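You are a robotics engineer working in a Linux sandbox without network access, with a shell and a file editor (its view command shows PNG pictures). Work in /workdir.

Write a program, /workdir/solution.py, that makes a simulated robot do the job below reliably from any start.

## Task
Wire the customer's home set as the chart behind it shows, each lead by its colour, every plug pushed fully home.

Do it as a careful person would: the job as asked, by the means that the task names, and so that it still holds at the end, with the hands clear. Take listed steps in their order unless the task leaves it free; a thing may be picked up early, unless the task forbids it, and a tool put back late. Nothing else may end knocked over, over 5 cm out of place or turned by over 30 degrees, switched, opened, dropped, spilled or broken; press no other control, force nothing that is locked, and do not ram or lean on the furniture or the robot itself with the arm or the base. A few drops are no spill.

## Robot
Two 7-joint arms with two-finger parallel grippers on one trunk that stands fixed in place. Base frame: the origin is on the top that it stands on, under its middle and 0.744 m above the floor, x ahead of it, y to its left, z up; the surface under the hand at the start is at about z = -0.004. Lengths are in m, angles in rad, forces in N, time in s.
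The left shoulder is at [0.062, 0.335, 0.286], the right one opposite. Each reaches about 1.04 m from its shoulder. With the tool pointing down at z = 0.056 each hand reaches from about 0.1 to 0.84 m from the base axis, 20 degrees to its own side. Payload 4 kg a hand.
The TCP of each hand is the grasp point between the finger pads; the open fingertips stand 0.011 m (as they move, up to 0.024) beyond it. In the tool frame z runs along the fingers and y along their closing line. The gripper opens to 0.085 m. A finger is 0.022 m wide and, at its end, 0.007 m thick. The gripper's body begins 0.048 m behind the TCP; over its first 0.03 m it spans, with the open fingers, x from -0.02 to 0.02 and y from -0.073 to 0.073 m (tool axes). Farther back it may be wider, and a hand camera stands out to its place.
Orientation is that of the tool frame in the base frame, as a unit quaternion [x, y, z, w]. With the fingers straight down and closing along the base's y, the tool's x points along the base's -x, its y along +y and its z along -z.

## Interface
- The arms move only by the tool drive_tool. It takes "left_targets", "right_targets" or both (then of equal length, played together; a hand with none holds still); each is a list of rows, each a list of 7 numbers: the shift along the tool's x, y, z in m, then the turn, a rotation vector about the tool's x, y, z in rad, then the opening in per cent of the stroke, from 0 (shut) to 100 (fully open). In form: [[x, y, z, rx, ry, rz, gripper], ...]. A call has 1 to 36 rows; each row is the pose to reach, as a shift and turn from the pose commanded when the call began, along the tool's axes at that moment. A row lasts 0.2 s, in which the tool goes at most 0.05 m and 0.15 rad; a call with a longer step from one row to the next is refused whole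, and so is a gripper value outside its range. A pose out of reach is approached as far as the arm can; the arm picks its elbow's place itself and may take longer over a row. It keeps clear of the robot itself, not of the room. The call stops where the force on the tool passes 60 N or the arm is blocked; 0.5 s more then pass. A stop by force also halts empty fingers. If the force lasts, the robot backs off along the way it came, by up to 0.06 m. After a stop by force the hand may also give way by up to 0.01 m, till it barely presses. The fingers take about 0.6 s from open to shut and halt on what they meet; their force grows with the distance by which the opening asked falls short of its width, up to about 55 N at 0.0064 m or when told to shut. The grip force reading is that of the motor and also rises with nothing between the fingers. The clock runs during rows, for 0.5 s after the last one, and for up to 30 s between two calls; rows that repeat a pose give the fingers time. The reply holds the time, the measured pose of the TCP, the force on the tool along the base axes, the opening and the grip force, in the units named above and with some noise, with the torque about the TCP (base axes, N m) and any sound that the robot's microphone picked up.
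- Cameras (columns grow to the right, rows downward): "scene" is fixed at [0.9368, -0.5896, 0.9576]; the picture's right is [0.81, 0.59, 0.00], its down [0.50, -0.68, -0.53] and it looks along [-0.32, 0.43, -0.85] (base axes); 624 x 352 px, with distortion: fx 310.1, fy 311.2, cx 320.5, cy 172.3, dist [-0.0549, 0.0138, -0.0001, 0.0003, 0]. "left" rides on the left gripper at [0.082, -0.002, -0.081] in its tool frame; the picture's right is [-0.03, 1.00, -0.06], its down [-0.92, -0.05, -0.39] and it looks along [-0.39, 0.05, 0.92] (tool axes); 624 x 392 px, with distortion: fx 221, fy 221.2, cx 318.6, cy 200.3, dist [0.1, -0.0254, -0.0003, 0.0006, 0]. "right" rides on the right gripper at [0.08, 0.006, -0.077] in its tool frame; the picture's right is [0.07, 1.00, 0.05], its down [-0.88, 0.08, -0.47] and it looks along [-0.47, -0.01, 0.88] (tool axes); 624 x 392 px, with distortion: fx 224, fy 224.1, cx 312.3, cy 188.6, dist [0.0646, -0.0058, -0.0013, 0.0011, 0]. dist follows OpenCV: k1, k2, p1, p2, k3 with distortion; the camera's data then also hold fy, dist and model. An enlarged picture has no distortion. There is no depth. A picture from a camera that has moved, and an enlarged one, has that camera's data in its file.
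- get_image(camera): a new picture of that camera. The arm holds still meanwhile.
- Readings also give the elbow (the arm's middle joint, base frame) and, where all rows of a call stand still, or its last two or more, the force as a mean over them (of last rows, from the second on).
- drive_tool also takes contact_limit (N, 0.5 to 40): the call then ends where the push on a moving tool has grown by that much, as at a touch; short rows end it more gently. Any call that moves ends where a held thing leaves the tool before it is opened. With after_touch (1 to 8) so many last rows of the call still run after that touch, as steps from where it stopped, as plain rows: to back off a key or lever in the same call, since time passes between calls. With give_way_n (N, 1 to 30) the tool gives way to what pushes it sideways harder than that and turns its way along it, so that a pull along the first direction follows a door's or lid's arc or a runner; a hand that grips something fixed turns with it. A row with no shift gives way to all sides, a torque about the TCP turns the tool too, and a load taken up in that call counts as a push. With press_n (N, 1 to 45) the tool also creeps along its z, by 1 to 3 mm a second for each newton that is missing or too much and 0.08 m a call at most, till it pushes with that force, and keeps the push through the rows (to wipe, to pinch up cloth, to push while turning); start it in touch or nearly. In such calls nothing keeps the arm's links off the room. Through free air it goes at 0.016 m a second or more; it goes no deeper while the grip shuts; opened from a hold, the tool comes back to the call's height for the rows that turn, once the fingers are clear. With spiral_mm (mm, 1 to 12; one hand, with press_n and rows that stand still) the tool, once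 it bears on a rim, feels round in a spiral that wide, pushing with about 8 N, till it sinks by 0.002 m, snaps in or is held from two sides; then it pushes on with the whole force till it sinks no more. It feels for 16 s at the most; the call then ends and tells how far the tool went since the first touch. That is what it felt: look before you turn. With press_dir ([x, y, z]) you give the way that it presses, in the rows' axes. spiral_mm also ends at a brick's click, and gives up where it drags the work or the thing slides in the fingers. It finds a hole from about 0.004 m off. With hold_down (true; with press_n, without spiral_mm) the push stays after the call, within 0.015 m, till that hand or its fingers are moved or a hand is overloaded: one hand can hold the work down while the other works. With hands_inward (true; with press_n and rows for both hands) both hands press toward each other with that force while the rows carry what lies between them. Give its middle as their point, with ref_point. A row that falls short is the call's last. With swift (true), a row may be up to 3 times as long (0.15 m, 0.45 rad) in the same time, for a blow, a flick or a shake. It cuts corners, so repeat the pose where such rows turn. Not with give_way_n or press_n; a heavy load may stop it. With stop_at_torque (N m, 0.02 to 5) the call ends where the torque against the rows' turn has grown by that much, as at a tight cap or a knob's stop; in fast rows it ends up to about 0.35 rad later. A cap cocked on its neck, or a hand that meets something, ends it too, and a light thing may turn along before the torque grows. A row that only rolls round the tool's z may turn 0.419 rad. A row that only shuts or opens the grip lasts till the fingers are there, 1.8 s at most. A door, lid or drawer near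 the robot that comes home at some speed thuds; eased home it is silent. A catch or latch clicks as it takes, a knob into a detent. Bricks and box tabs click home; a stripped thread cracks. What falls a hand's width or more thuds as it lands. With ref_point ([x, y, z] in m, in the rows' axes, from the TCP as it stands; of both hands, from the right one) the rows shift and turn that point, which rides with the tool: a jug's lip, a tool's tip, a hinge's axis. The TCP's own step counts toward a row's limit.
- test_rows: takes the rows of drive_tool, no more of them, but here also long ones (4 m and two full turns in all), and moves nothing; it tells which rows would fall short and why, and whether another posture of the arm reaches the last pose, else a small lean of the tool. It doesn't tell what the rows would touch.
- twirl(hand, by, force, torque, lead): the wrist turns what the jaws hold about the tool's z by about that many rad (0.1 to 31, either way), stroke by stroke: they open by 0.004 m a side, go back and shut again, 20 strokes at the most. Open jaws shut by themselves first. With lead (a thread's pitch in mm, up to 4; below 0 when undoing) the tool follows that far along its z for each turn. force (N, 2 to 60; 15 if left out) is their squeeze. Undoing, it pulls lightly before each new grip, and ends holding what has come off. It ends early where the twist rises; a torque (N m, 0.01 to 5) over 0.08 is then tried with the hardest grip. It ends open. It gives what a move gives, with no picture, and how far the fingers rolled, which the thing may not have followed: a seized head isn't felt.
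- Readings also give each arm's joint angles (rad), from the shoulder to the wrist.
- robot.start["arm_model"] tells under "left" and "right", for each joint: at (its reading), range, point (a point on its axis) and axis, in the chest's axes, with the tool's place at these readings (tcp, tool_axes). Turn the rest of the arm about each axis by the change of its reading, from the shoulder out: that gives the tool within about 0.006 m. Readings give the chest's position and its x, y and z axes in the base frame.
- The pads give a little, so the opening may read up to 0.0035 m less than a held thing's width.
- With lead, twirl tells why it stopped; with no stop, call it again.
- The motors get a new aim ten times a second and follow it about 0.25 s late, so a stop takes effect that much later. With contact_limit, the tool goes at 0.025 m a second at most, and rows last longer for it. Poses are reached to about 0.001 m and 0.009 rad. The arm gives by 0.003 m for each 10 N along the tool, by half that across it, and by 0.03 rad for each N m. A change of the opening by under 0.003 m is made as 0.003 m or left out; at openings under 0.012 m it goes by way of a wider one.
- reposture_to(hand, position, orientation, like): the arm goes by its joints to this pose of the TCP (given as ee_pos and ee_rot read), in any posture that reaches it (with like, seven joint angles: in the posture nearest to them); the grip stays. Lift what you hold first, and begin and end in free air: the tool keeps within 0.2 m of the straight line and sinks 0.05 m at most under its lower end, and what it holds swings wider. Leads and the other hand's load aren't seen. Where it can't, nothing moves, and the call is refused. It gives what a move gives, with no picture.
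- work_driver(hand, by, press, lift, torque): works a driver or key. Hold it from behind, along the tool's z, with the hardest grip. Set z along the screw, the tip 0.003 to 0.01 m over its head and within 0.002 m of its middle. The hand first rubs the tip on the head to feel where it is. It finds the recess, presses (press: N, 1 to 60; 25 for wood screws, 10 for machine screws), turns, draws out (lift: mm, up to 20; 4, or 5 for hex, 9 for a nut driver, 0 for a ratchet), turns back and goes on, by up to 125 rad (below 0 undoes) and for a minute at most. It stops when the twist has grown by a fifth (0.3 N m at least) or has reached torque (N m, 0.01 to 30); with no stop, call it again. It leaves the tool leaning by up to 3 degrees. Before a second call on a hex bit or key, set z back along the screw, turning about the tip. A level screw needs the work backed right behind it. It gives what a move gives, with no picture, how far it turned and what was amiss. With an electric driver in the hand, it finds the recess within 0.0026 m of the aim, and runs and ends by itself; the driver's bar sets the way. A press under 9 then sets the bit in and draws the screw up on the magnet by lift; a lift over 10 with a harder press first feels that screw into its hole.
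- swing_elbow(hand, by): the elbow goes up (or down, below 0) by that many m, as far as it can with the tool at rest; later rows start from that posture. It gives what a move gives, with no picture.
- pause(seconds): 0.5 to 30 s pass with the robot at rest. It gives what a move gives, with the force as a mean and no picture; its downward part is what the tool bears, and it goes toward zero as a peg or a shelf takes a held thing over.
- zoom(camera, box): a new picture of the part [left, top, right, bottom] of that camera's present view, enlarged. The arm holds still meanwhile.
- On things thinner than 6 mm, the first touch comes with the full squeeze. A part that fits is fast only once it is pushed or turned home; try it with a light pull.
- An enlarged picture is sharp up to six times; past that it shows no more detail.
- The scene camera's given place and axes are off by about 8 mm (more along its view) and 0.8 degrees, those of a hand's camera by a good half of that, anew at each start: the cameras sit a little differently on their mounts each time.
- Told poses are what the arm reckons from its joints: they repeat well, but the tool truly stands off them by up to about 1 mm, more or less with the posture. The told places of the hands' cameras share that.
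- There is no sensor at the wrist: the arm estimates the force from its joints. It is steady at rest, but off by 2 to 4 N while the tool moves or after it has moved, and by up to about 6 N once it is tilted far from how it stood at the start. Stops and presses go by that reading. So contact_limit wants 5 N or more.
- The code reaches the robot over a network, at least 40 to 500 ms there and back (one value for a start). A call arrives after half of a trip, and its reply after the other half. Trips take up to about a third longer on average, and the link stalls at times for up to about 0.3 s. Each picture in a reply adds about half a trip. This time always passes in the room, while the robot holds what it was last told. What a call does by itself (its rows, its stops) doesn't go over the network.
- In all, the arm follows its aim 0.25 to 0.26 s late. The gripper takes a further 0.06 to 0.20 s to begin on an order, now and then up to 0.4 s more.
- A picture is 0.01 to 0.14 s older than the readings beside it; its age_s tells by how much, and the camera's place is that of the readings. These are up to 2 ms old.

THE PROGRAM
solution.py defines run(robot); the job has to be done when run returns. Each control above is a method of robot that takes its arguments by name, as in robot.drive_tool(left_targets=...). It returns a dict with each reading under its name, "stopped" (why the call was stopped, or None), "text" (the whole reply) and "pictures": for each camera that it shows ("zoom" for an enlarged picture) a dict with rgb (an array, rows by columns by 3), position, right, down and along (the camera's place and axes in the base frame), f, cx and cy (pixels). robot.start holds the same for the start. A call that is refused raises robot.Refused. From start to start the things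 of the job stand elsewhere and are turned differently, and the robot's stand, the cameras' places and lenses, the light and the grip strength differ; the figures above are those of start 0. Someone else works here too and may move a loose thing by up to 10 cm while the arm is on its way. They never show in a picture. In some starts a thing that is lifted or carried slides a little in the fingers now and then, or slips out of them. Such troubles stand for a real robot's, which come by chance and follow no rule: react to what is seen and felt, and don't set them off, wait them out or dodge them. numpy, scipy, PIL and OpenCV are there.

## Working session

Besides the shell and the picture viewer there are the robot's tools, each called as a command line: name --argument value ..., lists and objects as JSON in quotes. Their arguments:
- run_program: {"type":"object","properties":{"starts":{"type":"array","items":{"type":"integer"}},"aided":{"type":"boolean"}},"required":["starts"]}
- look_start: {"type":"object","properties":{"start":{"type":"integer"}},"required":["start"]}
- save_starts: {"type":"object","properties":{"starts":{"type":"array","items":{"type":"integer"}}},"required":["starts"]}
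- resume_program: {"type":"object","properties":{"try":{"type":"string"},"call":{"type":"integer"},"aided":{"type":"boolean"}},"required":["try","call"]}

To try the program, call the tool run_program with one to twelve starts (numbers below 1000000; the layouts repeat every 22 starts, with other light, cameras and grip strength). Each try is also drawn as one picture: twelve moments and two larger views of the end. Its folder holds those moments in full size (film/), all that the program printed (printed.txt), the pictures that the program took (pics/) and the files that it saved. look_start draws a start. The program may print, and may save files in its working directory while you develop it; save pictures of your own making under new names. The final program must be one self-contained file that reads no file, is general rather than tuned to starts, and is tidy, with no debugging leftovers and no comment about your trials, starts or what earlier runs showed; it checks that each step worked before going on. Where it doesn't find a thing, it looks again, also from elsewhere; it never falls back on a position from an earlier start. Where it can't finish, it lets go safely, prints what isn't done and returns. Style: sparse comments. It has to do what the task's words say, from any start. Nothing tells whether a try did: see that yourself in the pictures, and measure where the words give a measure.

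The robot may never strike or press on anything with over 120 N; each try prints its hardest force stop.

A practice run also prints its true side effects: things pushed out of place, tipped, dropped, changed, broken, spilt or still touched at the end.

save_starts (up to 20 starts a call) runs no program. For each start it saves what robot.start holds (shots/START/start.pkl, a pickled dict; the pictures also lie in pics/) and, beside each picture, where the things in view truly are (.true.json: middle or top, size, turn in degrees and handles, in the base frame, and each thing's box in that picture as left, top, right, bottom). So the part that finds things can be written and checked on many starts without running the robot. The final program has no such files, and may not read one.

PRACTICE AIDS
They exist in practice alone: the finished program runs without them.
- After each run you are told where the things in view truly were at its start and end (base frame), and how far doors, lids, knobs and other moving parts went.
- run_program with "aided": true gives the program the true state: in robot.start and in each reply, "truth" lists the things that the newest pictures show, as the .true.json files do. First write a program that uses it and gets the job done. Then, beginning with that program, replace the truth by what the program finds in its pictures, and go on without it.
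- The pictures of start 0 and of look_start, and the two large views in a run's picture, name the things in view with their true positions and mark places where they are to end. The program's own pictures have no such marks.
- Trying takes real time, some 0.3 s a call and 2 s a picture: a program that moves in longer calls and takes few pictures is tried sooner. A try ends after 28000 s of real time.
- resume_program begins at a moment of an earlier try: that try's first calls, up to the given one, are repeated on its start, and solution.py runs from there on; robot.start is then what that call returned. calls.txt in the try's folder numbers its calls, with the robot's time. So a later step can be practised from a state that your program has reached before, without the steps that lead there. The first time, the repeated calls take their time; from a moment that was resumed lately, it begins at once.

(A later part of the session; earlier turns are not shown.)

```bash
cd /workdir && cat src/h_job.py
```

```text
# The job

LOOKOUTS = ((0.44, 0, 0.49, 0, 0.25), (0.4, 0.03, 0.48, -0.7, 0.2), (0.48, 0.05, 0.47, -1.35, 0.15),
            (0.58, 0.02, 0.45, -1.0, 0.25), (0.57, 0, 0.45, 0, 0.2), (0.58, -0.02, 0.45, 1.0, 0.25),
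            (0.5, -0.04, 0.47, 1.4, 0.15))
HOVER, LEAD_IN, CATCH = 0.062, 0.018, 0.0043
ROUNDS = 30


class Job:
    def __init__(self, robot):
        self.readings = dict(robot.start)
        self.arms = [Arm(robot, name, self.readings) for name in ("left", "right")]
        self.wall = self.bench = None
        self.overviews, self.setbacks = [], []
        self.tries = dict.fromkeys(COLOURS, 0)
        self.chance = np.random.default_rng(0)

    # Getting about

    def rest_pose(self, arm, out=0.2, z=0.3):
        along = (0.42 * arm.side - self.wall.point(out, 0, 0)[1]) / self.wall.along[1]
        return hand_pose(self.wall.point(out, along, z), 0, 0.3)

    def route(self, arm, pose):
        """Takes the empty hand to a pose: straight if it can, else high over the devices."""
        bench, opening = self.bench, max(arm.opening, float(arm.read("grip_width")))
        if bench.clears(steps([arm.pose, pose], 0.3), opening).all():
            with contextlib.suppress(OutOfReach):
                return arm.travel(pose)
        ends = [bench.local(end[:3]) for end in (arm.pose, pose)]
        arm.travel(*(hand_pose(bench.point(min(out, 0.03), along, 0.23), 0, 0.25) for out, along, _ in ends), pose)

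    def rest(self, arm):
        if np.linalg.norm(arm.pose - self.rest_pose(arm)) > 0.05:
            self.route(arm, self.rest_pose(arm))

    def go(self, arm, pose):
        self.rest(self.arms[arm is self.arms[0]])
        self.route(arm, pose)

    def nearer_arm(self, point):
        return self.arms[int(point[1] < 0)]

    def vantage(self, arm, point, spread=(np.zeros(3),)):
        """Poses near a point, as far out and as upright as the arm easily manages."""
        arm.opening = 0.085
        for back, tilt in itertools.product(np.arange(0, 0.2, 0.015), (0.1, 0.2, 0.3, 0.42)):
            poses = [hand_pose(point - back * self.wall.normal + shift, self.wall.heading, tilt) for shift in spread]
            if arm.slack(poses).min() > 0.004 and self.bench.clears(poses).all():
                return poses
        raise OutOfReach(f"the {arm.name} arm cannot look there")

    # Finding things

    def orient(self):
        """Looks about from above the partition to calibrate the cameras and find the set."""
        arms, lanes, views = self.arms, (0.15, -0.37), ([], [])
        move_both(arms, [hand_pose([*a.pose[:2], max(0.425, a.pose[2])], a.pose[5]) for a in arms])
        move_both(arms, [hand_pose([*a.pose[:2], 0.5], a.pose[5], tilt, 0.0) for a, tilt in zip(arms, (0.35, 0.21))])
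        for arm, lane in zip(arms, lanes):
            pose = hand_pose([0.44, lane, 0.49], 0, 0.25)
            arm.reposture(pose, arm.postures(pose[None])[0][0, 7])
        for sway in (0, -0.05, 0.05):
            for x, y, z, heading, tilt in LOOKOUTS:
                move_both(arms, [hand_pose([x, lane + y + sway, z], heading, tilt, 0.0) for lane in lanes])
                for arm, seen in zip(arms, views):
                    seen.append(arm.look())
            with contextlib.suppress(Trouble):
                (arms[0].mount, left), (arms[1].mount, right) = map(calibrate, views)
                cloud = np.vstack([left, right])
                self.wall = arms[0].wall = arms[1].wall = Wall(cloud, views[0] + views[1])
                self.bench = Bench(self.wall, cloud)
                break
        else:
            raise Trouble("the set and its chart were not found")
        move_both(arms, [hand_pose([0.52, 0.42 * arm.side, 0.5], 0, 0.25) for arm in arms])
        for arm in arms:
            arm.travel(self.rest_pose(arm, 0.13, 0.47), self.rest_pose(arm))
        return views[0] + views[1]

    def map_sockets(self):
        bench, sightings = self.bench, {arm: [] for arm in self.arms}
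        for offset, height in ((0, 0.115), (0.028, 0.1), (0.014, 0.13)):
            for arm in self.arms:
                for along in np.arange(-0.045 - 3 * offset, bench.length + 0.09 + 3 * offset, 0.056)[::-arm.side]:
                    face = bench.point(0, along, SOCKET_HEIGHT)
                    if arm.serves(face, 0.05):
                        with contextlib.suppress(OutOfReach):
                            self.go(arm, *self.vantage(arm, bench.point(0.085, along, height)))
                            view = arm.look(face, 0.24)
                            sightings[arm] += [(view, *blob) for blob in socket_blobs(view, face, bench.heading)]
            sockets = locate_sockets(sum(sightings.values(), []), bench)
            if sorted(s.shape for s in sockets) == sorted(2 * [kind.socket for kind in KINDS.values()]):
                break
        else:
            raise Trouble(f"found {len(sockets)} sockets, which do not match the leads")
        bench.align(sockets)
        for arm, socket in itertools.product(self.arms, sockets):
            if arm.serves(socket.centre):
                places = [on_level(view.eye, place, socket.centre[2]) for view, _, place in sightings[arm]]
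                places = [place for place in places if np.linalg.norm(place - socket.centre) < 0.004]
                arm.sockets[socket] = np.median(places or [socket.centre], 0)

    def read_wiring(self, views):
        bench = self.bench
        for heading in (1.2, -1.2, 0):
            with contextlib.suppress(Trouble):
                return read_chart(views, self.wall, bench.sockets)
            for along in np.linspace(0, bench.length, 6):
                pose = hand_pose(bench.point(-0.04, along, 0.36), heading, 0.2, 0.0)
                self.go(self.nearer_arm(pose), pose)
                views.append(self.nearer_arm(pose).look())
        return read_chart(views, self.wall, bench.sockets)

    def open_sockets(self, colour=None):
        return [s for s in self.bench.sockets if not s.filled and colour in (None, s.colour)]

    def doubt(self, plug):
        return sum(colour == plug.colour and np.linalg.norm(place - plug.middle) < 0.015
                   for colour, place in self.setbacks)

    def survey(self):
        """Pairs the loose plugs with the open sockets of their colour."""
        bench, plugs, self.overviews = self.bench, [], []
        colours = [colour for colour in COLOURS if self.open_sockets(colour)]
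        out, aside = self.chance.uniform((0.06, -0.04), (0.11, 0.04))
        first = min(self.arms, key=lambda arm: arm.pose[2])
        for along in aside + np.linspace(0.02, bench.length, 4)[::-first.side]:
            arm = self.nearer_arm(bench.point(out, along))
            self.go(arm, *self.vantage(arm, bench.point(out, along, 0.24)))
            self.overviews.append(arm.look(bench.point(0.13, along), 0.48))
            plugs += [plug for colour in colours for plug in find_plugs(self.overviews[-1], bench, colour)]
        plugs = sorted(distinct(plugs), key=lambda plug: 0.08 * self.doubt(plug) - plug.score)
        pairs = []
        for colour in colours:
            sockets = self.open_sockets(colour)
            loose = [plug for plug in plugs if plug.colour == colour][:len(sockets)]
            apart = [[((plug.middle - s.centre) @ bench.along) ** 2 for plug in loose] for s in sockets]
            pairs += [(loose[j], sockets[i]) for i, j in zip(*linear_sum_assignment(apart))]
        return pairs

    def inspect(self, arm, plug):
        """Looks at a plug from three sides and fits its pose."""
        bench, views = self.bench, []
        out, along, _ = bench.local(plug.middle)
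        spread = [-0.045 * bench.along, 0.045 * bench.along, 0.04 * bench.normal]
        for pose in self.vantage(arm, bench.point(max(out - 0.065, 0.01), along, 0.11), spread):
            self.go(arm, pose)
            views.append(arm.look(plug.place([0.03, 0, 0]), 0.2))
        guesses = [plug, plug.flipped()] + find_plugs(views[2], bench, plug.colour)
        plug = max((fit_plug(guess, views, bench, ANYHOW) for guess in guesses
                    if np.linalg.norm(guess.middle - plug.middle) < 0.012), key=lambda plug: plug.score)
        if plug.score < LEAST_SCORE:
            raise Trouble("it is not where it seemed to be")
        note("fitted", plug=plug)
        plug.settle(bench.table, np.mean([view.eye for view in views], 0))
        return plug, views

    def seat(self, arm, socket, gap=0.0):
        """The plug as it sits `gap` short of home, by this arm's own sight of the socket."""
        centre = arm.sockets[socket] + gap * self.bench.normal
        return Plug(socket.colour, np.r_[centre, self.bench.heading, 0, 0, np.median(self.bench.sizes)])

    def check(self, arm, socket):
        """Looks whether a socket holds its plug, and how far short of home."""
        seat = self.seat(arm, socket)
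        self.go(arm, *self.vantage(arm, seat.place([0.045, self.chance.uniform(-0.01, 0.01), 0.08])))
        view = arm.look(seat.middle, 0.12)
        seen = max((fit_plug(self.seat(arm, socket, gap), [view], self.bench, GUIDED, 0.002) for gap in (0, CATCH)),
                   key=lambda plug: plug.score)
        socket.gap, aside, _ = (seen.state[:3] - seat.state[:3]) @ seat.axes
        socket.filled = seen.score > LEAST_SCORE and abs(aside) < 0.002
        socket.home = socket.home and socket.filled and socket.gap < 0.0022
        note("seated", score=seen.score, off=np.r_[socket.gap, aside], plug=seen, socket=self.bench.sockets.index(socket))

    # Planning

    def can_insert(self, arm, grasps, socket):
        if socket not in arm.sockets:
            return np.zeros(len(grasps), bool)
        before, home = ([g.hand_for(self.seat(arm, socket, gap)) for g in grasps] for gap in (LEAD_IN, 0))
        return (arm.slack(before) > 0) & self.bench.clears(home)

    def handiness(self, arm, plugs, socket):
        """How well an arm gets at these plugs: under 1 not at all, over 4 to plug them straight in."""
        def poses(tilt, askew=False):
            bearings = [np.arctan2(*(p.middle - arm.shoulder)[1::-1]) if askew else p.heading for p in plugs]
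            return [hand_pose(p.place([0.02, 0, 0.02]) - 0.02 * tilt * level(bearing), bearing, tilt)
                    for p, bearing in zip(plugs, bearings)]

        trials = [poses(0), poses(0.13), poses(0.25), poses(0.5), poses(0.55, True)]
        slack = np.array([arm.slack(trial) for trial in trials])
        direct = ((slack[:3] > 0) & [self.bench.clears(trial, 0.022) for trial in trials[:3]]).any(0)
        direct &= [abs(plug.heading) < WIDEST_TURN and socket in arm.sockets for plug in plugs]
        worth = (slack[2:] > 0).sum(0) + 4.2 * direct + slack[1].clip(-0.1)
        return np.where([arm.serves(plug.middle) for plug in plugs], worth, -9)

    def burial(self, socket, plug):
        """How badly a lead from this socket would cover a loose plug; over 1 it bars the fingers."""
        out, along, _ = self.bench.local(plug.place([0.02, 0, 0]))
        aside = abs(along - self.bench.local(socket.centre)[1])
        return over(0.028, aside, 0.02) * np.interp(out, (0.07, 0.11, 0.25), (1.6, 0.5, 0.2))

    def choose(self, pairs):
        """The plug to see to next, its socket, the arm, and whether it may go straight in."""
        options = []
        for plug, socket in pairs:
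            others, doubt = [other for other, _ in pairs if other is not plug], self.doubt(plug)
            handiness = np.array([self.handiness(arm, [plug], socket)[0] for arm in self.arms])
            arm = self.arms[np.argmax(handiness + self.chance.uniform(0, min(doubt, 5), 2))]
            covered = [0] + [self.burial(socket, other) for other in others]
            cost = sum(covered) * (handiness.max() > 4) + 0.7 * doubt + 0.15 * self.tries[plug.colour]
            cost += 0.5 * sum(np.linalg.norm(other.middle - plug.middle) < 0.03 for other in others)
            cost += 0.2 * len(self.open_sockets(plug.colour)) - plug.score - 5 * self.bench.local(plug.middle)[0]
            options.append((cost, plug, socket, arm, max(covered) < 1 or self.tries[plug.colour] > 2))
        return min(options, key=lambda option: option[0])[1:]

    def plan_grasp(self, arm, plug, relief, socket):
        """The best grasp within reach; a square one only if it can go on to the socket."""
        doubt = self.doubt(plug) + self.tries[plug.colour] // 4
        grasps = list(possible_grasps(plug, relief, lambda: self.chance.uniform(0, 0.8 * min(doubt, 3))))
        grasps = ([g for g in grasps if g.square and socket]
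                  + [replace(g, square=False, cost=g.cost + 1.5 / (1 + doubt)) for g in grasps])
        grasps.sort(key=lambda grasp: grasp.cost)
        for first in range(0, len(grasps), 80):
            batch = grasps[first:first + 80]
            slack = arm.slack([grasp.pose for grasp in batch])
            for i in np.argsort([grasp.cost for grasp in batch] - 50 * slack.clip(0, 0.005)):
                grasp = batch[i]
                if (slack[i] > 0 and self.bench.clears([grasp.pose], grasp.opening)[0]
                        and (not grasp.square or self.can_insert(arm, [grasp], socket)[0])):
                    return grasp
        raise OutOfReach("the fingers cannot get at it")

    def resting_place(self, arm, grasp, socket):
        """A free spot near the plug from which it is easier to plug in."""
        bench, plug = self.bench, grasp.plug
        out, along, _ = bench.local(plug.middle)
        swing = wrap(bench.heading - plug.heading)
        area = grid(0, np.eye(3)[0], np.linspace(-0.016, 0.045, 20), np.eye(3)[1], np.linspace(-0.03, 0.03, 21))
        shown = [(view, sum(colour_maps(view, bench).values()) * ~plug.mask(view)) for view in self.overviews]
        goals = [Plug(plug.colour, np.r_[bench.point(*spot)[:2], plug.state[2:] + [0, turned, 0, 0, 0]])
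                 for spot in itertools.product(np.arange(0.03, max(out, 0.14), 0.02), along + np.arange(-9, 10) / 60)
                 for turned in (0, 0.4 * swing, 0.8 * swing) if abs(grasp.pose[5] + turned) < WIDEST_TURN + 0.2]
        areas = np.array([goal.place(area).reshape(-1, 3) for goal in goals])
        costs = 12 * np.nan_to_num(np.fmin.reduce([view.sample(areas, image) for view, image in shown]), nan=1).mean(1)
        for i, goal in enumerate(goals):
            way = goal.middle - plug.middle
            costs[i] += 4 * abs(way @ bench.along) + 3 * np.linalg.norm(goal.middle - socket.centre - 0.06 * bench.normal)
            costs[i] += 0.5 * sum(self.burial(other, goal) for other in bench.sockets if other is not socket)
            costs[i] += 0.4 * wrap(goal.heading - bench.heading) ** 2 + (np.linalg.norm(way) < 0.025)
            costs[i] += self.chance.uniform(0, 0.1 * self.tries[plug.colour])
        poses = np.array([grasp.hand_for(goal) for goal in goals])
        possible = arm.serves(poses.T) & bench.clears(poses, grasp.opening) & (arm.slack(poses) > 0.001)
        best = [i for i in np.argsort(costs) if possible[i]][:150]
        if not best:
            raise OutOfReach("there is no better place for it")
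        handiness = np.max([self.handiness(a, [goals[i] for i in best], socket) for a in self.arms], 0)
        return goals[best[np.argmin(costs[best] - 0.3 * handiness)]]

    # Handling

    def take(self, arm, grasp, onward, push=None):
        """Closes the fingers on a plug, once a last look shows it still in its place."""
        plug = grasp.plug
        arm.opening = grasp.opening + 0.02
        self.go(arm, shifted(grasp.pose, HOVER * UP))
        arm.get_ready(grasp.pose, onward, push=push)
        view = arm.look(plug.middle, 0.13)
        again = fit_plug(plug, [view], self.bench, LYING, 0.002)
        shift = np.linalg.norm((again.middle - plug.middle)[:2])
        note("hover", score=again.score, shift=(again.middle - plug.middle) @ plug.axes)
        if view.hand_mask()[plug.mask(view)].mean() < 0.4 and (again.score < 0.8 * LEAST_SCORE or shift > 0.0025):
            raise Trouble("it has moved")
        arm.opening = grasp.opening
        if not arm.move(shifted(grasp.pose, 0.018 * UP), pace=0.3, contact_limit=7):
            arm.move(grasp.pose, pace=0.06, contact_limit=6)
        if self.readings["stopped"]:
            note("touch", short=arm.pose[2] - grasp.pose[2])
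            if arm.pose[2] - grasp.pose[2] > 0.004:
                raise Trouble("the fingers met something")
        width = arm.grip(0)
        note("grip", width=width, wanted=grasp.width, off=arm.pose - grasp.pose)
        if width < 0.001 or grasp.square and abs(width + 0.0002 - grasp.width) > 0.0013:
            raise Trouble(f"the fingers closed to {width:.4f} m")
        if grasp.square:
            across = axes_of(arm.pose)[:, 1]
            plug.state[3], plug.state[5] = np.arctan2(across[0], -across[1]), -across[2]
            plug.state[:3] += across * (across @ (arm.pose[:3] - plug.state[:3]))
            if plug.kind.socket != "round":
                self.bench.rescale((width + 0.0002) / grasp.width)
        grasp.pose, grasp.width = arm.pose, width

    def aloft(self, grasp, plug):
        """The hand's pose with the plug lifted over the others and clear of the devices."""
        out, _, height = self.bench.local(plug.state[:3])
        return shifted(grasp.hand_for(plug), max(LEAD_IN - out, 0) * self.bench.normal + (0.06 - height) * UP)

    def carry(self, arm, grasp, goal):
        if arm.move(self.aloft(grasp, grasp.plug), pace=0.3, contact_limit=12):
            raise Trouble("its lead is caught")
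        arm.travel(self.aloft(grasp, goal), pace=0.5, contact_limit=12)
        if arm.read("grip_width") < min(grasp.width, 0.012) / 2:
            raise Trouble("it slipped from the fingers")
        arm.get_ready(grasp.hand_for(goal))
        arm.move(grasp.hand_for(goal), pace=0.12, contact_limit=8)

    def put_down(self, arm, grasp):
        out, _, height = self.bench.local(grasp.plug_at(arm.pose).state[:3])
        down = shifted(arm.pose, (0.007 - height) * UP)
        for pose in (shifted(down, max(least - out, 0) * self.bench.normal) for least in (0.04, LEAD_IN)):
            if arm.follow(arm.joints[None], pose)[1][0] > ARM_MARGIN:
                arm.move(pose, pace=0.12, contact_limit=7)
                break

    def press(self, arm, grasp, socket):
        """Pushes the held plug harder and harder until it snaps in; tells whether it entered."""
        normal, aim = self.bench.normal, grasp.hand_for(self.seat(arm, socket, CATCH))
        phase = np.linspace(0, 2 * np.pi, 17)[:, None]
        rocking = np.c_[np.zeros((17, 3)), 0.02 * np.sin(2 * phase) * self.bench.along + 0.012 * np.sin(phase) * UP]

        def push(force, rock=False):
            nonlocal aim
            wanted = arm.pose - arm.give(force * normal)
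            path = steps([arm.pose, arm.pose + wanted - aim], 0.06)
            stopped = arm.drive(path + list(path[-1] + rocking[:17 if rock else 2]))
            aim = arm.pose if stopped else wanted
            gap = (grasp.plug_at(arm.pose).state[:3] - arm.sockets[socket]) @ normal
            note("push", gap=gap, force=arm.read("force") @ normal, snapped=arm.snapped, asked=force)
            return gap

        arm.snapped = False
        if arm.move(aim, pace=0.05):
            aim = arm.pose
        for force in (10, 16, 22, 28, 36, 46):
            gap = push(force, rock=force > 25)
            if arm.snapped or not -0.0015 < gap < CATCH + 0.0025:
                break
        if arm.snapped:
            push(np.clip(force, 16, 28))
        push(0)
        socket.home = arm.snapped
        return arm.snapped or gap < CATCH + 0.0025

    def insert(self, arm, grasp, socket):
        if self.readings["stopped"] or abs(arm.read("grip_width") - grasp.width) > 0.001:
            raise Trouble("it did not get to the socket")
        arm.look(grasp.plug_at(arm.pose).place([0.006, 0, 0]), 0.1)  # dev
        note("before", plug=grasp.plug_at(arm.pose), socket=arm.sockets[socket])
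        for rise in (0, 0.0012, -0.0012, 0.0024, -0.0024):
            trial = replace(grasp, pose=shifted(grasp.pose, rise * UP))
            arm.move(trial.hand_for(self.seat(arm, socket, LEAD_IN - 0.003)), pace=0.1)
            if self.press(arm, trial, socket):
                return
        raise Trouble("it does not enter the socket")

    def let_go(self, arm):
        if arm.opening == 0:
            arm.grip(max(float(arm.read("grip_width")) + 0.007, 0.012))
        if self.bench.local(arm.pose[:3])[2] < 0.08:
            arm.move(shifted(arm.pose, (0.095 - self.bench.local(arm.pose[:3])[2]) * UP), pace=0.4)

    def attempt(self, plug, socket, arm, free, loose):
        """Plugs a plug in, or lays it where that can be done next time."""
        note("attempt", arm=arm.name, plug=plug, socket=self.bench.sockets.index(socket), free=free)
        plug, views = self.inspect(arm, plug)
        others = [other for other in loose if np.linalg.norm(other.middle - plug.middle) > 0.01]
        relief = Relief(self.bench, plug, views, others + self.bench.plugged())
        note("inspected", plug=plug, others=others + self.bench.plugged(), table=self.bench.table)
        grasp = self.plan_grasp(arm, plug, relief, socket if free else None)
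        goal = self.seat(arm, socket, LEAD_IN) if grasp.square else self.resting_place(arm, grasp, socket)
        note("grasp", grasp=grasp, goal=goal)
        self.take(arm, grasp, self.aloft(grasp, plug))
        try:
            self.carry(arm, grasp, goal)
            if grasp.square:
                self.insert(arm, grasp, socket)
                socket.filled = True
        except Trouble:
            self.put_down(arm, grasp)
            raise
        finally:
            self.let_go(arm)
            if grasp.square:
                self.check(arm, socket)

    def push_home(self, socket):
        """Takes a plug that stands proud of its socket in a deep grip and pushes it again."""
        arm = self.nearer_arm(socket.centre)
        note("again", socket=self.bench.sockets.index(socket))
        socket.pushes += 1
        plug = self.seat(arm, socket, socket.gap)
        grasps = []
        for tilt, behind in itertools.product((0.08, 0.15, 0.21, 0.26), (0.018, 0.022)):
            pose = hand_pose(plug.place([behind - 0.016 * tilt, 0, 0.016]), plug.heading, tilt)
            grasps.append(Grasp(pose, plug, plug.kind.body[1], plug.kind.body[1] + 0.006, True))
        grasp = grasps[np.argmax(self.can_insert(arm, grasps, socket))]
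        try:
            self.take(arm, grasp, grasp.hand_for(self.seat(arm, socket)), push=self.bench.normal)
            self.press(arm, grasp, socket)
        finally:
            self.let_go(arm)
            self.check(arm, socket)
        socket.home |= socket.filled and socket.gap < 0.0015

    def step(self):
        """Does the next thing; tells whether all is done."""
        sockets = self.bench.sockets
        proud = [s for s in sockets if s.filled and not s.home and s.pushes < 4]
        if proud:
            self.push_home(proud[0])
        elif self.open_sockets():
            pairs = self.survey()
            note("survey", plugs=[p for p, _ in pairs], missing=len(self.open_sockets()) - len(pairs))
            if pairs:
                plug, socket, arm, free = self.choose(pairs)
                try:
                    self.attempt(plug, socket, arm, free, [other for other, _ in pairs if other is not plug])
                except Trouble:
                    self.setbacks.append((plug.colour, plug.middle))
                    raise
                finally:
                    self.tries[plug.colour] = 0 if socket.filled else self.tries[plug.colour] + 1
        else:
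            note("final")
            for socket in sockets:
                self.check(self.nearer_arm(socket.centre), socket)
            return all(socket.home or socket.filled and socket.pushes >= 4 for socket in sockets)
        return False

    def wire(self):
        views = self.orient()
        self.map_sockets()
        for socket, colour in zip(self.bench.sockets, self.read_wiring(views)):
            socket.colour = colour
        note("mapped", bench=self.bench, wall=self.wall, mounts={a.name: a.mount for a in self.arms}, sockets={a.name: list(a.sockets.values()) for a in self.arms})
        for _ in range(ROUNDS):
            try:
                if self.step():
                    break
            except Exception as trouble:
                note("trouble", why=str(trouble), error=trouble)
                for arm in self.arms:
                    self.let_go(arm)


def run(robot):
    job = Job(robot)
    try:
        job.wire()
    except Trouble as trouble:
        print(f"The set is not wired: {trouble}.")
    if job.bench:
        for arm in job.arms:
            with contextlib.suppress(Trouble, robot.Refused):
                job.let_go(arm)
                job.rest(arm)
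        for number, socket in enumerate(job.bench.sockets, 1):
            if not socket.home:
                print(f"Not done: the {socket.colour} plug is not home in socket {number}.")
```

```bash
cd /workdir && cat src/d_wall.py src/e_socket.py
```

```text
# The partition and its chart

WALL_CAP = 0.005


class Wall:
    """The partition, found from the points on its chart and the edges of its top."""

    def __init__(self, cloud, views):
        self.heading = 0.0
        for step, count in ((0.02, 20), (0.003, 8)):
            trials = self.heading + step * np.arange(-count, count + 1)
            sharpness = [sum((self.edges(view, heading)[1] ** 2).sum() for view in views)
                         for heading in trials]
            self.heading = trials[0] + step * peak(sharpness)
        self.normal, self.along = level(self.heading), level(self.heading + np.pi / 2)
        depth = cloud @ self.normal
        raised = (cloud[:, 2] > 0.1) & (cloud[:, 2] < 0.4) & (depth > 0.15) & (depth < 0.6)
        near = (np.abs(depth - np.arange(0.15, 0.6, 0.002)[:, None]) < 0.005) & raised
        chart = cloud[near[near.sum(1).argmax()]]
        if len(chart) < 12:
            raise Trouble("the partition with the chart was not found")
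        depths = np.median(chart @ self.normal) + np.arange(-0.04, 0.006, 0.0005)
        heights = np.arange(0.36, 0.45, 0.0005)[:, None]
        front, back = 0, 0
        for view in views:
            angles, edges = self.edges(view, self.heading)
            seen = np.arctan2(view.eye @ self.normal - depths, view.eye[2] - heights)
            front = front + np.interp(seen, angles, edges.mean(1))
            back = back + np.interp(seen, angles, np.abs(edges).max(1))
        row, column = np.unravel_index(np.argmax(front[:, 64:]), front[:, 64:].shape)
        row = min(row + round(WALL_CAP / 0.0005), len(heights) - 1)
        self.origin, self.top = depths[64 + column] * self.normal, heights[row, 0]
        self.thickness = depths[64 + column] - depths[np.argmax(back[row, :column + 36])]

    @staticmethod
    def edges(view, heading):
        """Strength of the level edges that run square to a heading, by their angle from plumb."""
        angles = np.arange(-0.2, 1.4, 0.003)
        rays = view.eye - np.sin(angles)[:, None] * level(heading) - np.cos(angles)[:, None] * UP
        fan = rays[:, None] + np.linspace(-1.2, 1.2, 120)[:, None] * level(heading + np.pi / 2)
        slope = ndimage.gaussian_filter1d(np.log(view.sample(fan) + 10), 1.2, 0, order=1)
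        return angles, np.nan_to_num(np.clip(slope, -0.05, 0.05)).sum(1)

    def point(self, out, along, z):
        return self.origin + out * self.normal + along * self.along + z * UP

    def out(self, points):
        return (points - self.origin) @ self.normal

    def distance(self, points):
        aside = np.maximum(np.abs(self.out(points) + self.thickness / 2) - self.thickness / 2, 0)
        return np.hypot(aside, np.maximum(points[..., 2] - self.top, 0))


INKS = {"black": (-1, -1, -1), "green": (-2, 0, -2), "blue": (-2, -1, 0.4),
        "red": (0.4, -2, -2), "yellow": (0.3, 0, -2), "white": (1, 1, 1)}


def read_chart(views, wall, sockets):
    """The colour of the wire that the chart, a scale drawing of the row, runs to each socket."""
    places = np.array([socket.centre @ wall.along for socket in sockets])
    middle, pixel = (places[0] + places[-1]) / 2, 0.001
    plane = grid(wall.point(0, middle, wall.top), UP, np.arange(-0.26, -0.1, 0.004),
                 wall.along, np.arange(-0.6, 0.6, pixel))
    total, count = 0, 0
    for view in views:
        if wall.out(view.eye) > 0.1:
            shown = np.log(view.sample(plane, view.unhidden()) + 10)
            ink = shown - ndimage.median_filter(np.nan_to_num(shown, nan=6), (1, 45, 1))
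            weight = np.isfinite(ink) * (1 - (unit(view.eye - plane) @ wall.along)[..., None] ** 2) ** 8
            total, count = total + weight * np.nan_to_num(ink), count + weight
    ink = ndimage.uniform_filter(total / (count + 1e-6), (6, 5, 1))
    trials = np.mgrid[0.55:1.05:0.004, -0.1:0.1:0.002].reshape(2, -1, 1)
    columns = ((0.6 + trials[1] + trials[0] * (places - middle)) / pixel).astype(int)
    match = ink @ unit(np.array([INKS[colour] for colour in COLOURS], float)).T
    match = np.maximum(match, 0) ** 4 / (np.linalg.norm(ink, axis=2, keepdims=True) + 0.03) ** 4
    fits = np.array([[KINDS[colour].socket == socket.shape for colour in COLOURS] for socket in sockets])
    worth = np.array([(row[columns] * fits).max(2).sum(1) for row in match])
    row, trial = np.unravel_index(worth.argmax(), worth.shape)
    table = np.repeat(np.where(fits, match[row, columns[trial]], -10), 2, axis=1)
    chosen = linear_sum_assignment(table, maximize=True)
    if table[chosen].mean() < 0.2:
        raise Trouble("the chart could not be read")
    return [COLOURS[k // 2] for k in chosen[1]]


# Sockets

SOCKET_HEIGHT, DEVICE_HEIGHT = 0.033, 0.058
AERIAL_SETBACK, AERIAL_HEIGHT = 0.065, 0.19
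SOCKET_SIZES = {"square": (0.013, 0.0093), "round": (0.0057, 0.0057), "flat": (0.015, 0.005)}


@dataclass(eq=False)
class Socket:
    shape: str
    centre: np.ndarray
    colour: str = ""
    filled: bool = False
    home: bool = False
    gap: float = 0.0
    pushes: int = 0


def socket_blobs(view, middle, heading):
    """Dark blobs of a socket's shape on the upright plane through a point: (shape, place)."""
    pixel = 0.00025
    plane = grid(middle, UP, np.arange(-0.03, 0.03, pixel),
                 level(heading + np.pi / 2), np.arange(-0.1, 0.1, pixel))
    grey = np.nan_to_num(view.sample(plane, view.unhidden()).mean(2))
    hits = []
    for threshold in range(12, 240, 4):
        count, labels, stats, centres = cv2.connectedComponentsWithStats(np.uint8(grey < threshold))
        for i in np.flatnonzero((stats[:, 4] > 300) & (stats[:, 4] < 3000)):
            size = np.sqrt(12 * np.var(np.nonzero(labels == i), axis=1))[::-1]
            for shape, wanted in SOCKET_SIZES.items():
                if np.abs(size * pixel - wanted).max() < 0.0012 and stats[i, 4] > 0.95 * size.prod():
                    hits.append((shape, centres[i]))
    blobs = []
    while hits:
        same = [np.linalg.norm(centre - hits[0][1]) < 12 for _, centre in hits]
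        column, row = pixel * np.median([centre for _, centre in itertools.compress(hits, same)], 0)
        if sum(same) >= 2:
            blobs.append((hits[0][0], plane[0, 0] + row * UP + column * level(heading + np.pi / 2)))
        hits = list(itertools.compress(hits, np.logical_not(same)))
    return blobs


def locate_sockets(sightings, bench):
    """Crosses the rays to the blobs; keeps what stands at a socket's height, in the row's order."""
    rays = []
    for view, shape, place in sightings:
        ray = unit(place - view.eye)
        place = on_level(view.eye, place, bench.table + SOCKET_HEIGHT)
        rays.append((view.eye, shape, place, np.eye(3) - np.outer(ray, ray)))
    crossings = []
    while rays:
        same = [r[1] == rays[0][1] and np.linalg.norm(r[2] - rays[0][2]) < 0.008 for r in rays]
        eyes, shapes, _, across = zip(*itertools.compress(rays, same))
        rays = list(itertools.compress(rays, np.logical_not(same)))
        if np.linalg.eigvalsh(sum(across))[0] > 0.01:
            centre = np.linalg.solve(sum(across), sum(m @ eye for m, eye in zip(across, eyes)))
            if abs(centre[2] - bench.table - SOCKET_HEIGHT) < 0.008:
                crossings.append((shapes[0], centre, np.mean(eyes, 0)))
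    heights = [centre[2] for _, centre, _ in crossings]
    sockets = [Socket(shape, on_level(eye, centre, np.median(heights))) for shape, centre, eye in crossings]
    fronts = [socket.centre @ bench.normal for socket in sockets]
    sockets = [socket for socket, front in zip(sockets, fronts) if abs(front - np.median(fronts)) < 0.004]
    return sorted(sockets, key=lambda socket: socket.centre @ bench.along)


class Bench:
    """The table in front of the row of devices."""

    def __init__(self, wall, cloud):
        self.heading, self.normal, self.along = wall.heading, wall.normal, wall.along
        cloud = cloud[(wall.out(cloud) > 0.05) & (wall.out(cloud) < 0.55)]
        self.table = np.median(cloud[np.abs(cloud[:, 2]) < 0.04, 2]) - 0.008
        tops = cloud[(wall.out(cloud) < 0.45) & (np.abs(cloud[:, 2] - self.table - 0.053) < 0.012)]
        if len(tops) < 20:
            raise Trouble("the devices were not found")
        first, last = np.percentile(tops @ wall.along, [1, 99])
        self.origin = wall.point(np.percentile(wall.out(tops), 90) + 0.005, first, 0)
        self.length, self.sockets, self.sizes = last - first, [], []

    def align(self, sockets):
        out, along, _ = self.local(np.array([socket.centre for socket in sockets]))
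        self.origin = self.point(np.median(out), along[0], -self.table)
        self.length, self.sockets = along[-1] - along[0], sockets
        self.rescale(1.0)

    def rescale(self, size):
        """Takes in a measured size of the set, on which the sockets' height over the table depends."""
        self.sizes.append(size)
        self.table = self.sockets[0].centre[2] - SOCKET_HEIGHT * np.median(self.sizes)

    def point(self, out, along, height=0.0):
        return self.origin + out * self.normal + along * self.along + (self.table + height) * UP

    def local(self, points):
        """Distance from the devices' fronts, from the first socket along the row, and height."""
        offset = points - self.origin
        return offset @ self.normal, offset @ self.along, points[..., 2] - self.table

    def holds(self, points):
        out, along, _ = self.local(points)
        return (out > 0) & (out < 0.29) & (along > -0.2) & (along < self.length + 0.22 - out / 5)

    def clears(self, poses, opening=0.03):
        """Whether the hand stays off the devices in these poses."""
        poses = np.array(poses)
        hand = hand_points(round(opening, 3)) @ axes_of(poses).swapaxes(1, 2)
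        out, along, height = self.local(poses[:, None, :3] + hand)
        inside = (out < 0.002) & (height < DEVICE_HEIGHT) | (out < -AERIAL_SETBACK) & (height < AERIAL_HEIGHT)
        return ~(inside | (along < -0.2)).any(1)

    def seated(self, socket):
        return Plug(socket.colour, np.r_[socket.centre, self.heading, 0, 0, 1])

    def plugged(self):
        return [self.seated(socket) for socket in self.sockets if socket.filled]
```

```bash
cd /workdir && cat src/f_plug.py src/g_grasp.py
```

```text
# Plugs. A plug's origin is the middle of its body's front; its x runs back towards the cable.

@dataclass(frozen=True)
class Kind:
    socket: str
    body: tuple
    nose: tuple
    boot: float = 0.009

    @functools.cache
    def parts(self):
        """Point clouds whose hulls are the body, the boot and the nose."""
        ring = np.array([(0, np.cos(a), np.sin(a)) for a in (np.arange(16) + 0.5) * np.pi / 8])

        def section(x, width, height, rounding):
            if self.socket == "round":
                width, rounding = height, height / 2
            return [x, 0, 0] + ring * rounding + np.sign(ring) * ([0, width / 2, height / 2] - np.r_[rounding])

        (length, width, height), (reach, *nose) = self.body, self.nose
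        cut = 0.0003 if self.socket == "round" else 0.0008
        body = [section(x, width - less, height - less, 0.0012)
                for x, less in ((0, 2 * cut), (cut, 0), (length - cut, 0), (length, 2 * cut))]
        boot = [section(length + x, d, d, d / 2) for x, d in ((0, 0.0088), (self.boot, 0.0057))]
        tip = [section(x, nose[0], nose[1] - less, 0.0002)
               for x, less in ((0, 0), (0.002 - reach, 0), (-reach, 0.003))]
        return np.vstack(body), np.vstack(boot), np.vstack(tip)


NETWORK = Kind("square", (0.027, 0.0146, 0.0128), (0.0115, 0.0115, 0.008))
KINDS = {"black": Kind("round", (0.027, 0.0115, 0.0115), (0.009, 0.005, 0.005)),
         "white": Kind("flat", (0.027, 0.0202, 0.0116), (0.009, 0.0135, 0.005)),
         "green": NETWORK, "blue": NETWORK, "red": NETWORK, "yellow": NETWORK}


@dataclass(eq=False)
class Plug:
    colour: str
    state: np.ndarray  # x, y, z, heading, pitch, roll, scale
    score: float = 0.0

    @property
    def kind(self):
        return KINDS[self.colour]

    @property
    def heading(self):
        return wrap(self.state[3])

    @property
    def axes(self):
        return Rotation.from_euler("ZYX", self.state[3:6]).as_matrix()

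    @property
    def middle(self):
        return self.place([self.kind.body[0] / 2, 0, 0])

    def place(self, points):
        return self.state[:3] + self.state[6] * np.asarray(points) @ self.axes.T

    def flipped(self):
        return Plug(self.colour, np.r_[self.place([self.kind.body[0], 0, 0]), self.heading + np.pi, 0, 0, 1])

    def settle(self, table, eye):
        """Lays a plug that was seen all but on the table right on it."""
        self.state[4:6] *= np.abs(self.state[4:6]) > (0.06, 0.1 + (self.kind.socket == "round"))
        lowest = self.place(np.vstack(self.kind.parts()))[:, 2].min() - table
        if lowest < 0.0025:
            ray = self.middle - eye
            self.state[:3] -= ray * lowest / ray[2]

    def mask(self, view, grow=0.0):
        mask = np.zeros(view.rgb.shape[:2], np.uint8)
        for part in self.kind.parts():
            outline = cv2.convexHull(np.int32(np.round(view.project(self.place(part)))))
            cv2.fillConvexPoly(mask, outline, 1)
        pixels = int(grow * view.f / np.linalg.norm(self.middle - view.eye))
        return cv2.dilate(mask, cv2.getStructuringElement(cv2.MORPH_ELLIPSE, (2 * pixels + 1,) * 2)) > 0


def over(values, limit, softness):
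    return np.clip((values - limit) / softness + 0.5, 0, 1)


def tint(difference):
    """Lightness, hue in degrees and strength of a difference of log colours."""
    red, green, blue = np.moveaxis(difference, -1, 0)
    a, b = (red - green) / np.sqrt(2), (red + green - 2 * blue) / np.sqrt(6)
    return (red + green + blue) / 3, np.degrees(np.arctan2(b, a)), np.hypot(a, b)


def colour_maps(view, bench):
    """For each lead's colour, how much each pixel shows it, judged against the table nearby."""
    if view.colours is None:
        height, width = view.rgb.shape[:2]
        ground, hidden = view.ground(bench.table), view.hand_mask()
        depth = (ground - view.eye) @ view.axes[:, 2]
        bare = bench.holds(ground) & ~hidden
        bare = bare if bare.sum() > 500 else ~hidden
        table = np.where(bare[..., None], view.rgb, np.median(view.rgb[bare], 0)).astype(np.uint8)
        shrink = min(31 * np.median(depth) / (0.08 * view.f), 1.0)
        table = cv2.resize(table, None, fx=shrink, fy=shrink, interpolation=cv2.INTER_NEAREST)
        table = cv2.medianBlur(cv2.copyMakeBorder(table, *[15] * 4, cv2.BORDER_REFLECT), 31)
        table = cv2.resize(np.float32(table[15:-15, 15:-15]), (width, height))
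        smooth = cv2.GaussianBlur(np.float32(view.rgb), (0, 0), 0.7)
        light, hue, strength = tint(np.log((smooth + 10) / (table + 10)))
        vivid, warm = strength + 0.25 * np.minimum(light, 0), strength * np.cos(np.radians(hue - 35))

        def band(low, high, least):
            return over(hue, low, 6) * over(high, hue, 6) * over(vivid, least, least / 2)

        maps = {"red": band(-10, 59, 0.34), "green": band(89, 175, 0.13), "blue": band(-150, -80, 0.14),
                "yellow": band(55, 89, 0.1 + 0.3 * np.abs(np.clip(light, -0.3, 0.6)))}
        plain = np.clip(1 - sum(maps.values()), 0, 1)
        maps["black"] = plain * over(2 * warm - light, 0.75, 0.3) * over(-light, 0.25, 0.2)
        maps["white"] = plain * over(warm + 0.4 * light, 0.085, 0.06) * over(light, -0.2, 0.2)
        view.colours = {colour: np.float32(np.where(hidden, np.nan, maps[colour])) for colour in COLOURS}
    return view.colours


def plug_template(kind, heading, pixel):
    offsets = pixel * np.mgrid[-24:25, -24:25]
    x = offsets[0] * np.cos(heading) + offsets[1] * np.sin(heading)
    y = np.abs(offsets[1] * np.cos(heading) - offsets[0] * np.sin(heading))
    end, side = kind.body[0] / 2, kind.body[1] / 2
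    zones = [(0.8, -end, end, -1, side), (0.2, end, end + 0.016, -1, 0.002),
             (-0.3, end + 0.002, end + 0.014, 0.005, side + 0.004),
             (-0.3, -end - 0.02, -end - 0.001, -1, 0.004), (-0.25, -end, end, side + 0.002, side + 0.007)]
    template = 0
    for weight, x0, x1, y0, y1 in zones:
        zone = over(x, x0, pixel) * over(x1, x, pixel) * over(y, y0, pixel) * over(y1, y, pixel)
        template = template + weight * zone / zone.sum()
    return np.float32(template)


def find_plugs(view, bench, colour):
    """The loose plugs of a colour that a picture shows, best first."""
    kind, pixel = KINDS[colour], 0.0015
    shown = colour_maps(view, bench)[colour].copy()
    for plug in bench.plugged():
        shown[plug.mask(view, 0.003)] = 0
    plan = grid(bench.point(0, bench.local(view.eye)[1], 0.006), bench.normal,
                np.arange(-0.015, 0.31, pixel), bench.along, np.arange(-0.3, 0.3, pixel))
    shown = np.nan_to_num(view.sample(plan, shown)) * (bench.local(plan)[0] > -0.003)
    if shown.sum() < 80:
        return []
    headings = np.radians(np.arange(-180, 180, 10))
    scores = np.array([cv2.filter2D(shown, -1, plug_template(kind, heading, pixel),
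                                    borderType=cv2.BORDER_CONSTANT) for heading in headings])
    scores *= bench.holds(plan)
    peaks = np.argwhere((scores == ndimage.maximum_filter(scores, (7, 5, 5), mode="wrap")) & (scores > 0.45))
    guesses = []
    for k, row, column in sorted(peaks, key=lambda at: -scores[tuple(at)])[:8]:
        heading = bench.heading + headings[k]
        front = plan[row, column] - level(heading) * kind.body[0] / 2
        state = np.r_[front[:2], bench.table + kind.body[2] / 2, heading, 0, 0, 1]
        guesses.append(fit_plug(Plug(colour, state), [view], bench, LYING))
    return distinct(guesses)


def distinct(plugs):
    kept = []
    for plug in sorted(plugs, key=lambda plug: -plug.score):
        if plug.score > LEAST_SCORE and all(np.linalg.norm(plug.middle - other.middle) > 0.0105
                                            for other in kept):
            kept.append(plug)
    return kept


def outline(plug, view):
    """Points on a plug's outline in its own axes, their normals in the picture, and their part."""
    parts = plug.kind.parts()
    pixels = [np.float32(view.project(plug.place(part))) for part in parts]
    rims = [cv2.convexHull(p, returnPoints=False)[:, 0] for p in pixels]
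    from_behind = (view.eye - plug.state[:3]) @ plug.axes[:, 0] > -0.01
    spacing = max(0.0009 * view.f / np.linalg.norm(plug.middle - view.eye), 1.0)
    found = []
    for number, covers in enumerate(([1] if from_behind else [1, 2], [0], [0])):
        loop = np.r_[rims[number], rims[number][0]]
        sides = np.diff(pixels[number][loop], axis=0)
        run = np.r_[0, np.cumsum(np.linalg.norm(sides, axis=1))]
        at = np.arange(0, run[-1], spacing)
        points = np.transpose([np.interp(at, run, c) for c in parts[number][loop].T])
        normals = unit(sides)[np.searchsorted(run, at, "right") - 1, ::-1] * [1, -1]
        seen = np.ones(len(at), bool)
        for other in covers:
            rim = pixels[other][rims[other]]
            outward = unit(np.roll(rim, -1, 0) - rim)[:, ::-1] * [1, -1]
            beyond = view.project(plug.place(points)) @ outward.T - (rim * outward).sum(1)
            seen &= beyond.max(1) > spacing
        found.append((points[seen], normals[seen], np.full(seen.sum(), number)))
    return [np.concatenate(column) for column in zip(*found)]


def edge_evidence(plug, view, bench, offsets):
    """How much the picture looks like the plug's edge at these offsets from its outline."""
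    points, normals, part = outline(plug, view)
    pixels = view.project(plug.place(points))
    per_metre = view.f / ((plug.middle - view.eye) @ view.axes[:, 2])
    lines = np.float32(pixels[:, None] + normals[:, None] * offsets[:, None] * per_metre)
    shown, rgb = (cv2.remap(image, lines, None, cv2.INTER_LINEAR, borderValue=(np.nan,) * 4)
                  for image in (colour_maps(view, bench)[plug.colour], view.unhidden()))

    def step(values, blur):
        sigma = max(blur, 0.8 / per_metre) / (offsets[1] - offsets[0])
        slope = ndimage.gaussian_filter1d(values, sigma, 1, order=1, mode="nearest", truncate=2.5)
        return np.nan_to_num(2.5 * sigma * slope)

    contrast = np.linalg.norm(step(np.sqrt(rgb / 255), 0.00015), axis=2)
    contrast /= contrast + 0.06
    falls = np.clip(-step(shown, 0.0004), -0.3, 1)
    evidence = np.where(part[:, None] < 2, contrast * (0.6 + falls), 0.8 * contrast)
    nudged = [view.project(Plug(plug.colour, plug.state + d).place(points)) for d in 1e-5 * np.eye(7)]
    motion = ((nudged - pixels) * normals).sum(2).T / (1e-5 * per_metre)
    seen = np.isfinite(shown[:, len(offsets) // 2])
    return evidence[seen], motion[seen]


LYING = (0.01, 0.01, 0.0002, 0.3, 0.01, 0.01, 0.02)
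ANYHOW = (0.01, 0.01, 0.002, 0.3, 0.08, 0.15, 0.03)
GUIDED = (0.004, 0.002, 0.0002, 0.03, 0.01, 0.01, 0.005)
LEAST_SCORE = 0.4


def fit_plug(plug, views, bench, leeway, reach=0.004):
    """Moves a plug's model onto its outline in the pictures, and scores the match."""
    start, plug = plug.state, Plug(plug.colour, plug.state.copy())
    stiffness = np.diag(1 / np.square(leeway))
    for spread in np.geomspace(reach / 2, 0.00025, 6):
        offsets = np.arange(-1, 1.01, 0.04) * (0.001 + 2 * spread)
        evidence, motion = map(np.vstack, zip(*(edge_evidence(plug, v, bench, offsets) for v in views)))
        if len(evidence) < 10:
            return plug
        change = np.zeros(7)
        for _ in range(6):
            near = np.exp(-0.5 * ((offsets - (motion @ change)[:, None]) / spread) ** 2)
            votes = evidence ** 4 * near / (near.sum(1, keepdims=True) + 1e-9)
            total = votes.sum(1) + 1e-12
            weights = total / (total + 0.02) / (0.0006 + spread) ** 2
            pull = motion.T @ (weights * (votes @ offsets) / total) + stiffness @ (start - plug.state)
            change = np.linalg.solve(motion.T * weights @ motion + stiffness, pull)
        plug.state += change
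    length, width, _ = plug.kind.body
    inside = plug.place(grid(0, np.eye(3)[0], np.linspace(0.1, 0.9, 12) * length,
                             np.eye(3)[1], np.linspace(-0.38, 0.38, 6) * width))
    filled = np.array([view.sample(inside, colour_maps(view, bench)[plug.colour]) for view in views])
    plug.score = (evidence * near).max(1).mean() * np.nansum(filled) / max(np.isfinite(filled).sum(), 36)
    return plug


# Grasps

CABLE = 0.004
WIDEST_TURN = 2.1


class Relief:
    """How high the other leads lie around a plug, and where its own cable runs."""

    PIXEL = 0.0005

    def __init__(self, bench, plug, views, others):
        span = np.arange(-0.09, 0.09, self.PIXEL)
        plan = grid(np.r_[plug.middle[:2], bench.table], np.eye(3)[1], span, np.eye(3)[0], span)
        self.corner, self.table = plan[0, 0, :2], bench.table
        levels, unknown, seen = np.arange(CABLE / 2, 0.036, CABLE), 63, []
        for view in views:
            maps = colour_maps(view, bench)
            code = np.uint8(sum(~(maps[colour] < 0.5) << bit for bit, colour in enumerate(COLOURS)))
            code[bench.local(view.ground(bench.table))[0] < 0.003] = 0
            code[plug.mask(view, 0.001)] = unknown
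            seen.append([cv2.remap(code, np.float32(view.project(plan + z * UP)), None,
                                   cv2.INTER_NEAREST, borderValue=unknown) for z in levels])
        agreed = np.bitwise_and.reduce(seen) * ((np.array(seen) != unknown).sum(0) > 1)
        support = ndimage.gaussian_filter(np.float32(agreed > 0), (0, 8, 8))
        agreed *= support >= ndimage.maximum_filter1d(support, 7, 0)
        tops = np.float32(levels + CABLE / 2)[:, None, None]
        self.heights = ndimage.grey_opening((tops * (agreed > 0)).max(0), 3)
        self.own = (tops * (agreed >> COLOURS.index(plug.colour) & 1)).max(0)
        for other in others:
            for part in map(other.place, other.kind.parts()):
                hull = cv2.convexHull(np.int32(np.round((part[:, :2] - self.corner) / self.PIXEL)))
                cover = cv2.fillConvexPoly(np.zeros_like(self.heights), hull, part[:, 2].max() - bench.table)
                self.heights = np.maximum(self.heights, cover)
        self.padded = ndimage.grey_dilation(self.heights, 5)

    def at(self, layer, points):
        cells = np.round((points[..., :2] - self.corner) / self.PIXEL).astype(int).clip(0, len(layer) - 1)
        return layer[cells[..., 1], cells[..., 0]]

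    def cable(self, plug):
        """Points along the first stretch of the plug's cable, with its heading there."""
        shown = ndimage.gaussian_filter(np.float32(self.own > 0), 2)
        point, heading, run = plug.place([plug.kind.body[0] + plug.kind.boot, 0, 0]), plug.heading, []
        for _ in range(11):
            trials = heading + np.linspace(-0.5, 0.5, 21)
            ahead = point + np.linspace(0.003, 0.008, 6)[:, None, None] * [level(h) for h in trials]
            support = self.at(shown, ahead).mean(0)
            heading = trials[np.argmax(support - 0.1 * np.abs(trials - heading))]
            point = point + 0.005 * level(heading)
            if support.max() > 0.6 and self.at(self.own, point):
                run.append((np.r_[point[:2], self.table + self.at(self.own, point) - CABLE / 2], heading))
        return run


@dataclass
class Grasp:
    pose: np.ndarray
    plug: Plug
    width: float
    opening: float
    square: bool  # square on the body's rear, as plugging in needs it
    cost: float = 0.0

    def hand_for(self, goal):
        swing = goal.axes @ self.plug.axes.T
        point = goal.state[:3] + swing @ (self.pose[:3] - self.plug.state[:3])
        return pose_of(point, swing @ axes_of(self.pose))

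    def plug_at(self, pose):
        swing = axes_of(pose) @ axes_of(self.pose).T
        point = pose[:3] + swing @ (self.plug.state[:3] - self.pose[:3])
        angles = Rotation.from_matrix(swing @ self.plug.axes).as_euler("ZYX")
        return Plug(self.plug.colour, np.r_[point, angles, self.plug.state[6]])


def grasp_sites(plug, relief):
    """Where the fingers could close: point, heading, the two lines they would press on, square, cost."""
    length, width, height = plug.kind.body
    shoulder = 0 if plug.kind.socket == "round" else height / 2 - 0.0025
    sides = np.array([-0.5, 0.5])
    flanks = plug.place(grid(shoulder * UP, np.eye(3)[1], width * sides, np.eye(3)[0], np.arange(0.001, length, 0.002)))
    for behind, cost in ((0.018, 0), (0.021, 0.03), (0.015, 0.05), (0.024, 0.2), (0.028, 0.4),
                         (0.011, 0.1), (0.004, 0.2), (-0.004, 0.5), (0.032, 0.6)):
        for askew in (0, -0.3, 0.3, -0.6, 0.6, -0.9, 0.9):
            yield (plug.place([behind, 0, 0]), plug.heading + askew, flanks,
                   not askew and 0.014 < behind < 0.03, cost + abs(askew))
    for point, heading in relief.cable(plug):
        flanks = grid(point + 0.0015 * UP, level(heading + np.pi / 2), CABLE * sides,
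                      level(heading), np.arange(-0.012, 0.012, 0.0005))
        yield point, heading, flanks, False, 0.4 + 5 * np.linalg.norm(point - plug.middle)


def fingertips(gap):
    """Points on the underside of the open fingers, from the middle between their tips."""
    ys = np.r_[np.linspace(-0.0015, 0.007, 7), 0.01, 0.014, 0.017] + gap / 2
    zs = np.r_[np.zeros(7), -0.008, -0.012, -0.027]
    return np.array([(x, side * y, z) for x in np.linspace(-0.011, 0.011, 13)
                     for y, z in zip(ys, zs) for side in (-1, 1)])


def possible_grasps(plug, relief, whim):
    """Grasps from above, each as deep as what lies around allows."""
    pitch, roll = np.reshape(np.meshgrid((-0.2, -0.1, 0, 0.08, 0.15, 0.21, 0.26, 0.35, 0.45, 0.55, 0.68),
                                         (0, -0.13, 0.13, -0.27, 0.27)), (2, -1))
    solid = plug.place(np.vstack([np.linspace(part, part[::-1] * [1, 0, 0] + part * [0, 1, 1], 8).reshape(-1, 3)
                                  for part in plug.kind.parts()]))
    for point, heading, flanks, square, cost in grasp_sites(plug, relief):
        if abs(wrap(heading)) > WIDEST_TURN:
            heading, square = heading + np.pi, False
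        tools = Rotation.from_euler("ZXY", np.c_[0 * roll + heading, roll, -pitch]).as_matrix() * [1, -1, -1]
        width = np.linalg.norm(flanks[0, 0] - flanks[1, 0]) / plug.state[6]
        near = (solid - point) @ turn(heading * UP)
        half = np.abs(near[np.abs(near[:, 0]) < 0.0125, 1]).max(initial=width / 2)
        cost += whim()
        for play, risk in ((0.003, 0), (0.0016, 0.15)):
            tips = fingertips(2 * (half + play)) @ tools.swapaxes(1, 2)
            drop = np.minimum(point[2] + tips[..., 2].min(1) - relief.table - 0.0004, 0.0055)
            ends = point - (drop / tools[:, 2, 2])[:, None] * tools[:, :, 2]
            tips += ends[:, None]
            lift, safe_lift = (np.maximum(relief.at(layer, tips) + relief.table - tips[..., 2], 0).max(1)
                               for layer in (relief.heights, relief.padded))
            lift = np.where(safe_lift < 0.005, safe_lift, lift)
            ends[:, 2] += lift
            on_pad = (flanks - ends[:, None, None]) @ tools[:, None]
            between = np.abs(on_pad[..., 0]) < 0.0105
            bite = np.sort(-on_pad[..., 2] * between)[..., -3].min(1)
            depth, covered = drop - lift, between[:, 0].sum(1)
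            costs = cost + risk + 30 * lift + 0.6 * np.minimum((safe_lift - lift) / 0.006, 1)
            costs += np.clip(1 - bite / 0.004, 0, 1) + 1.5 * np.abs(roll) + 0.6 * np.abs(pitch - 0.06)
            points = ends - finger_reach(width) * tools[:, :, 2]
            for i in np.flatnonzero(bite > 0.001):
                firm = square and not roll[i] and abs(pitch[i]) < 0.4 and depth[i] > (0.002 if covered[i] > 5 else 0.004)
                yield Grasp(pose_of(points[i], tools[i]), plug, width, 2 * (half + play), firm, costs[i])
```

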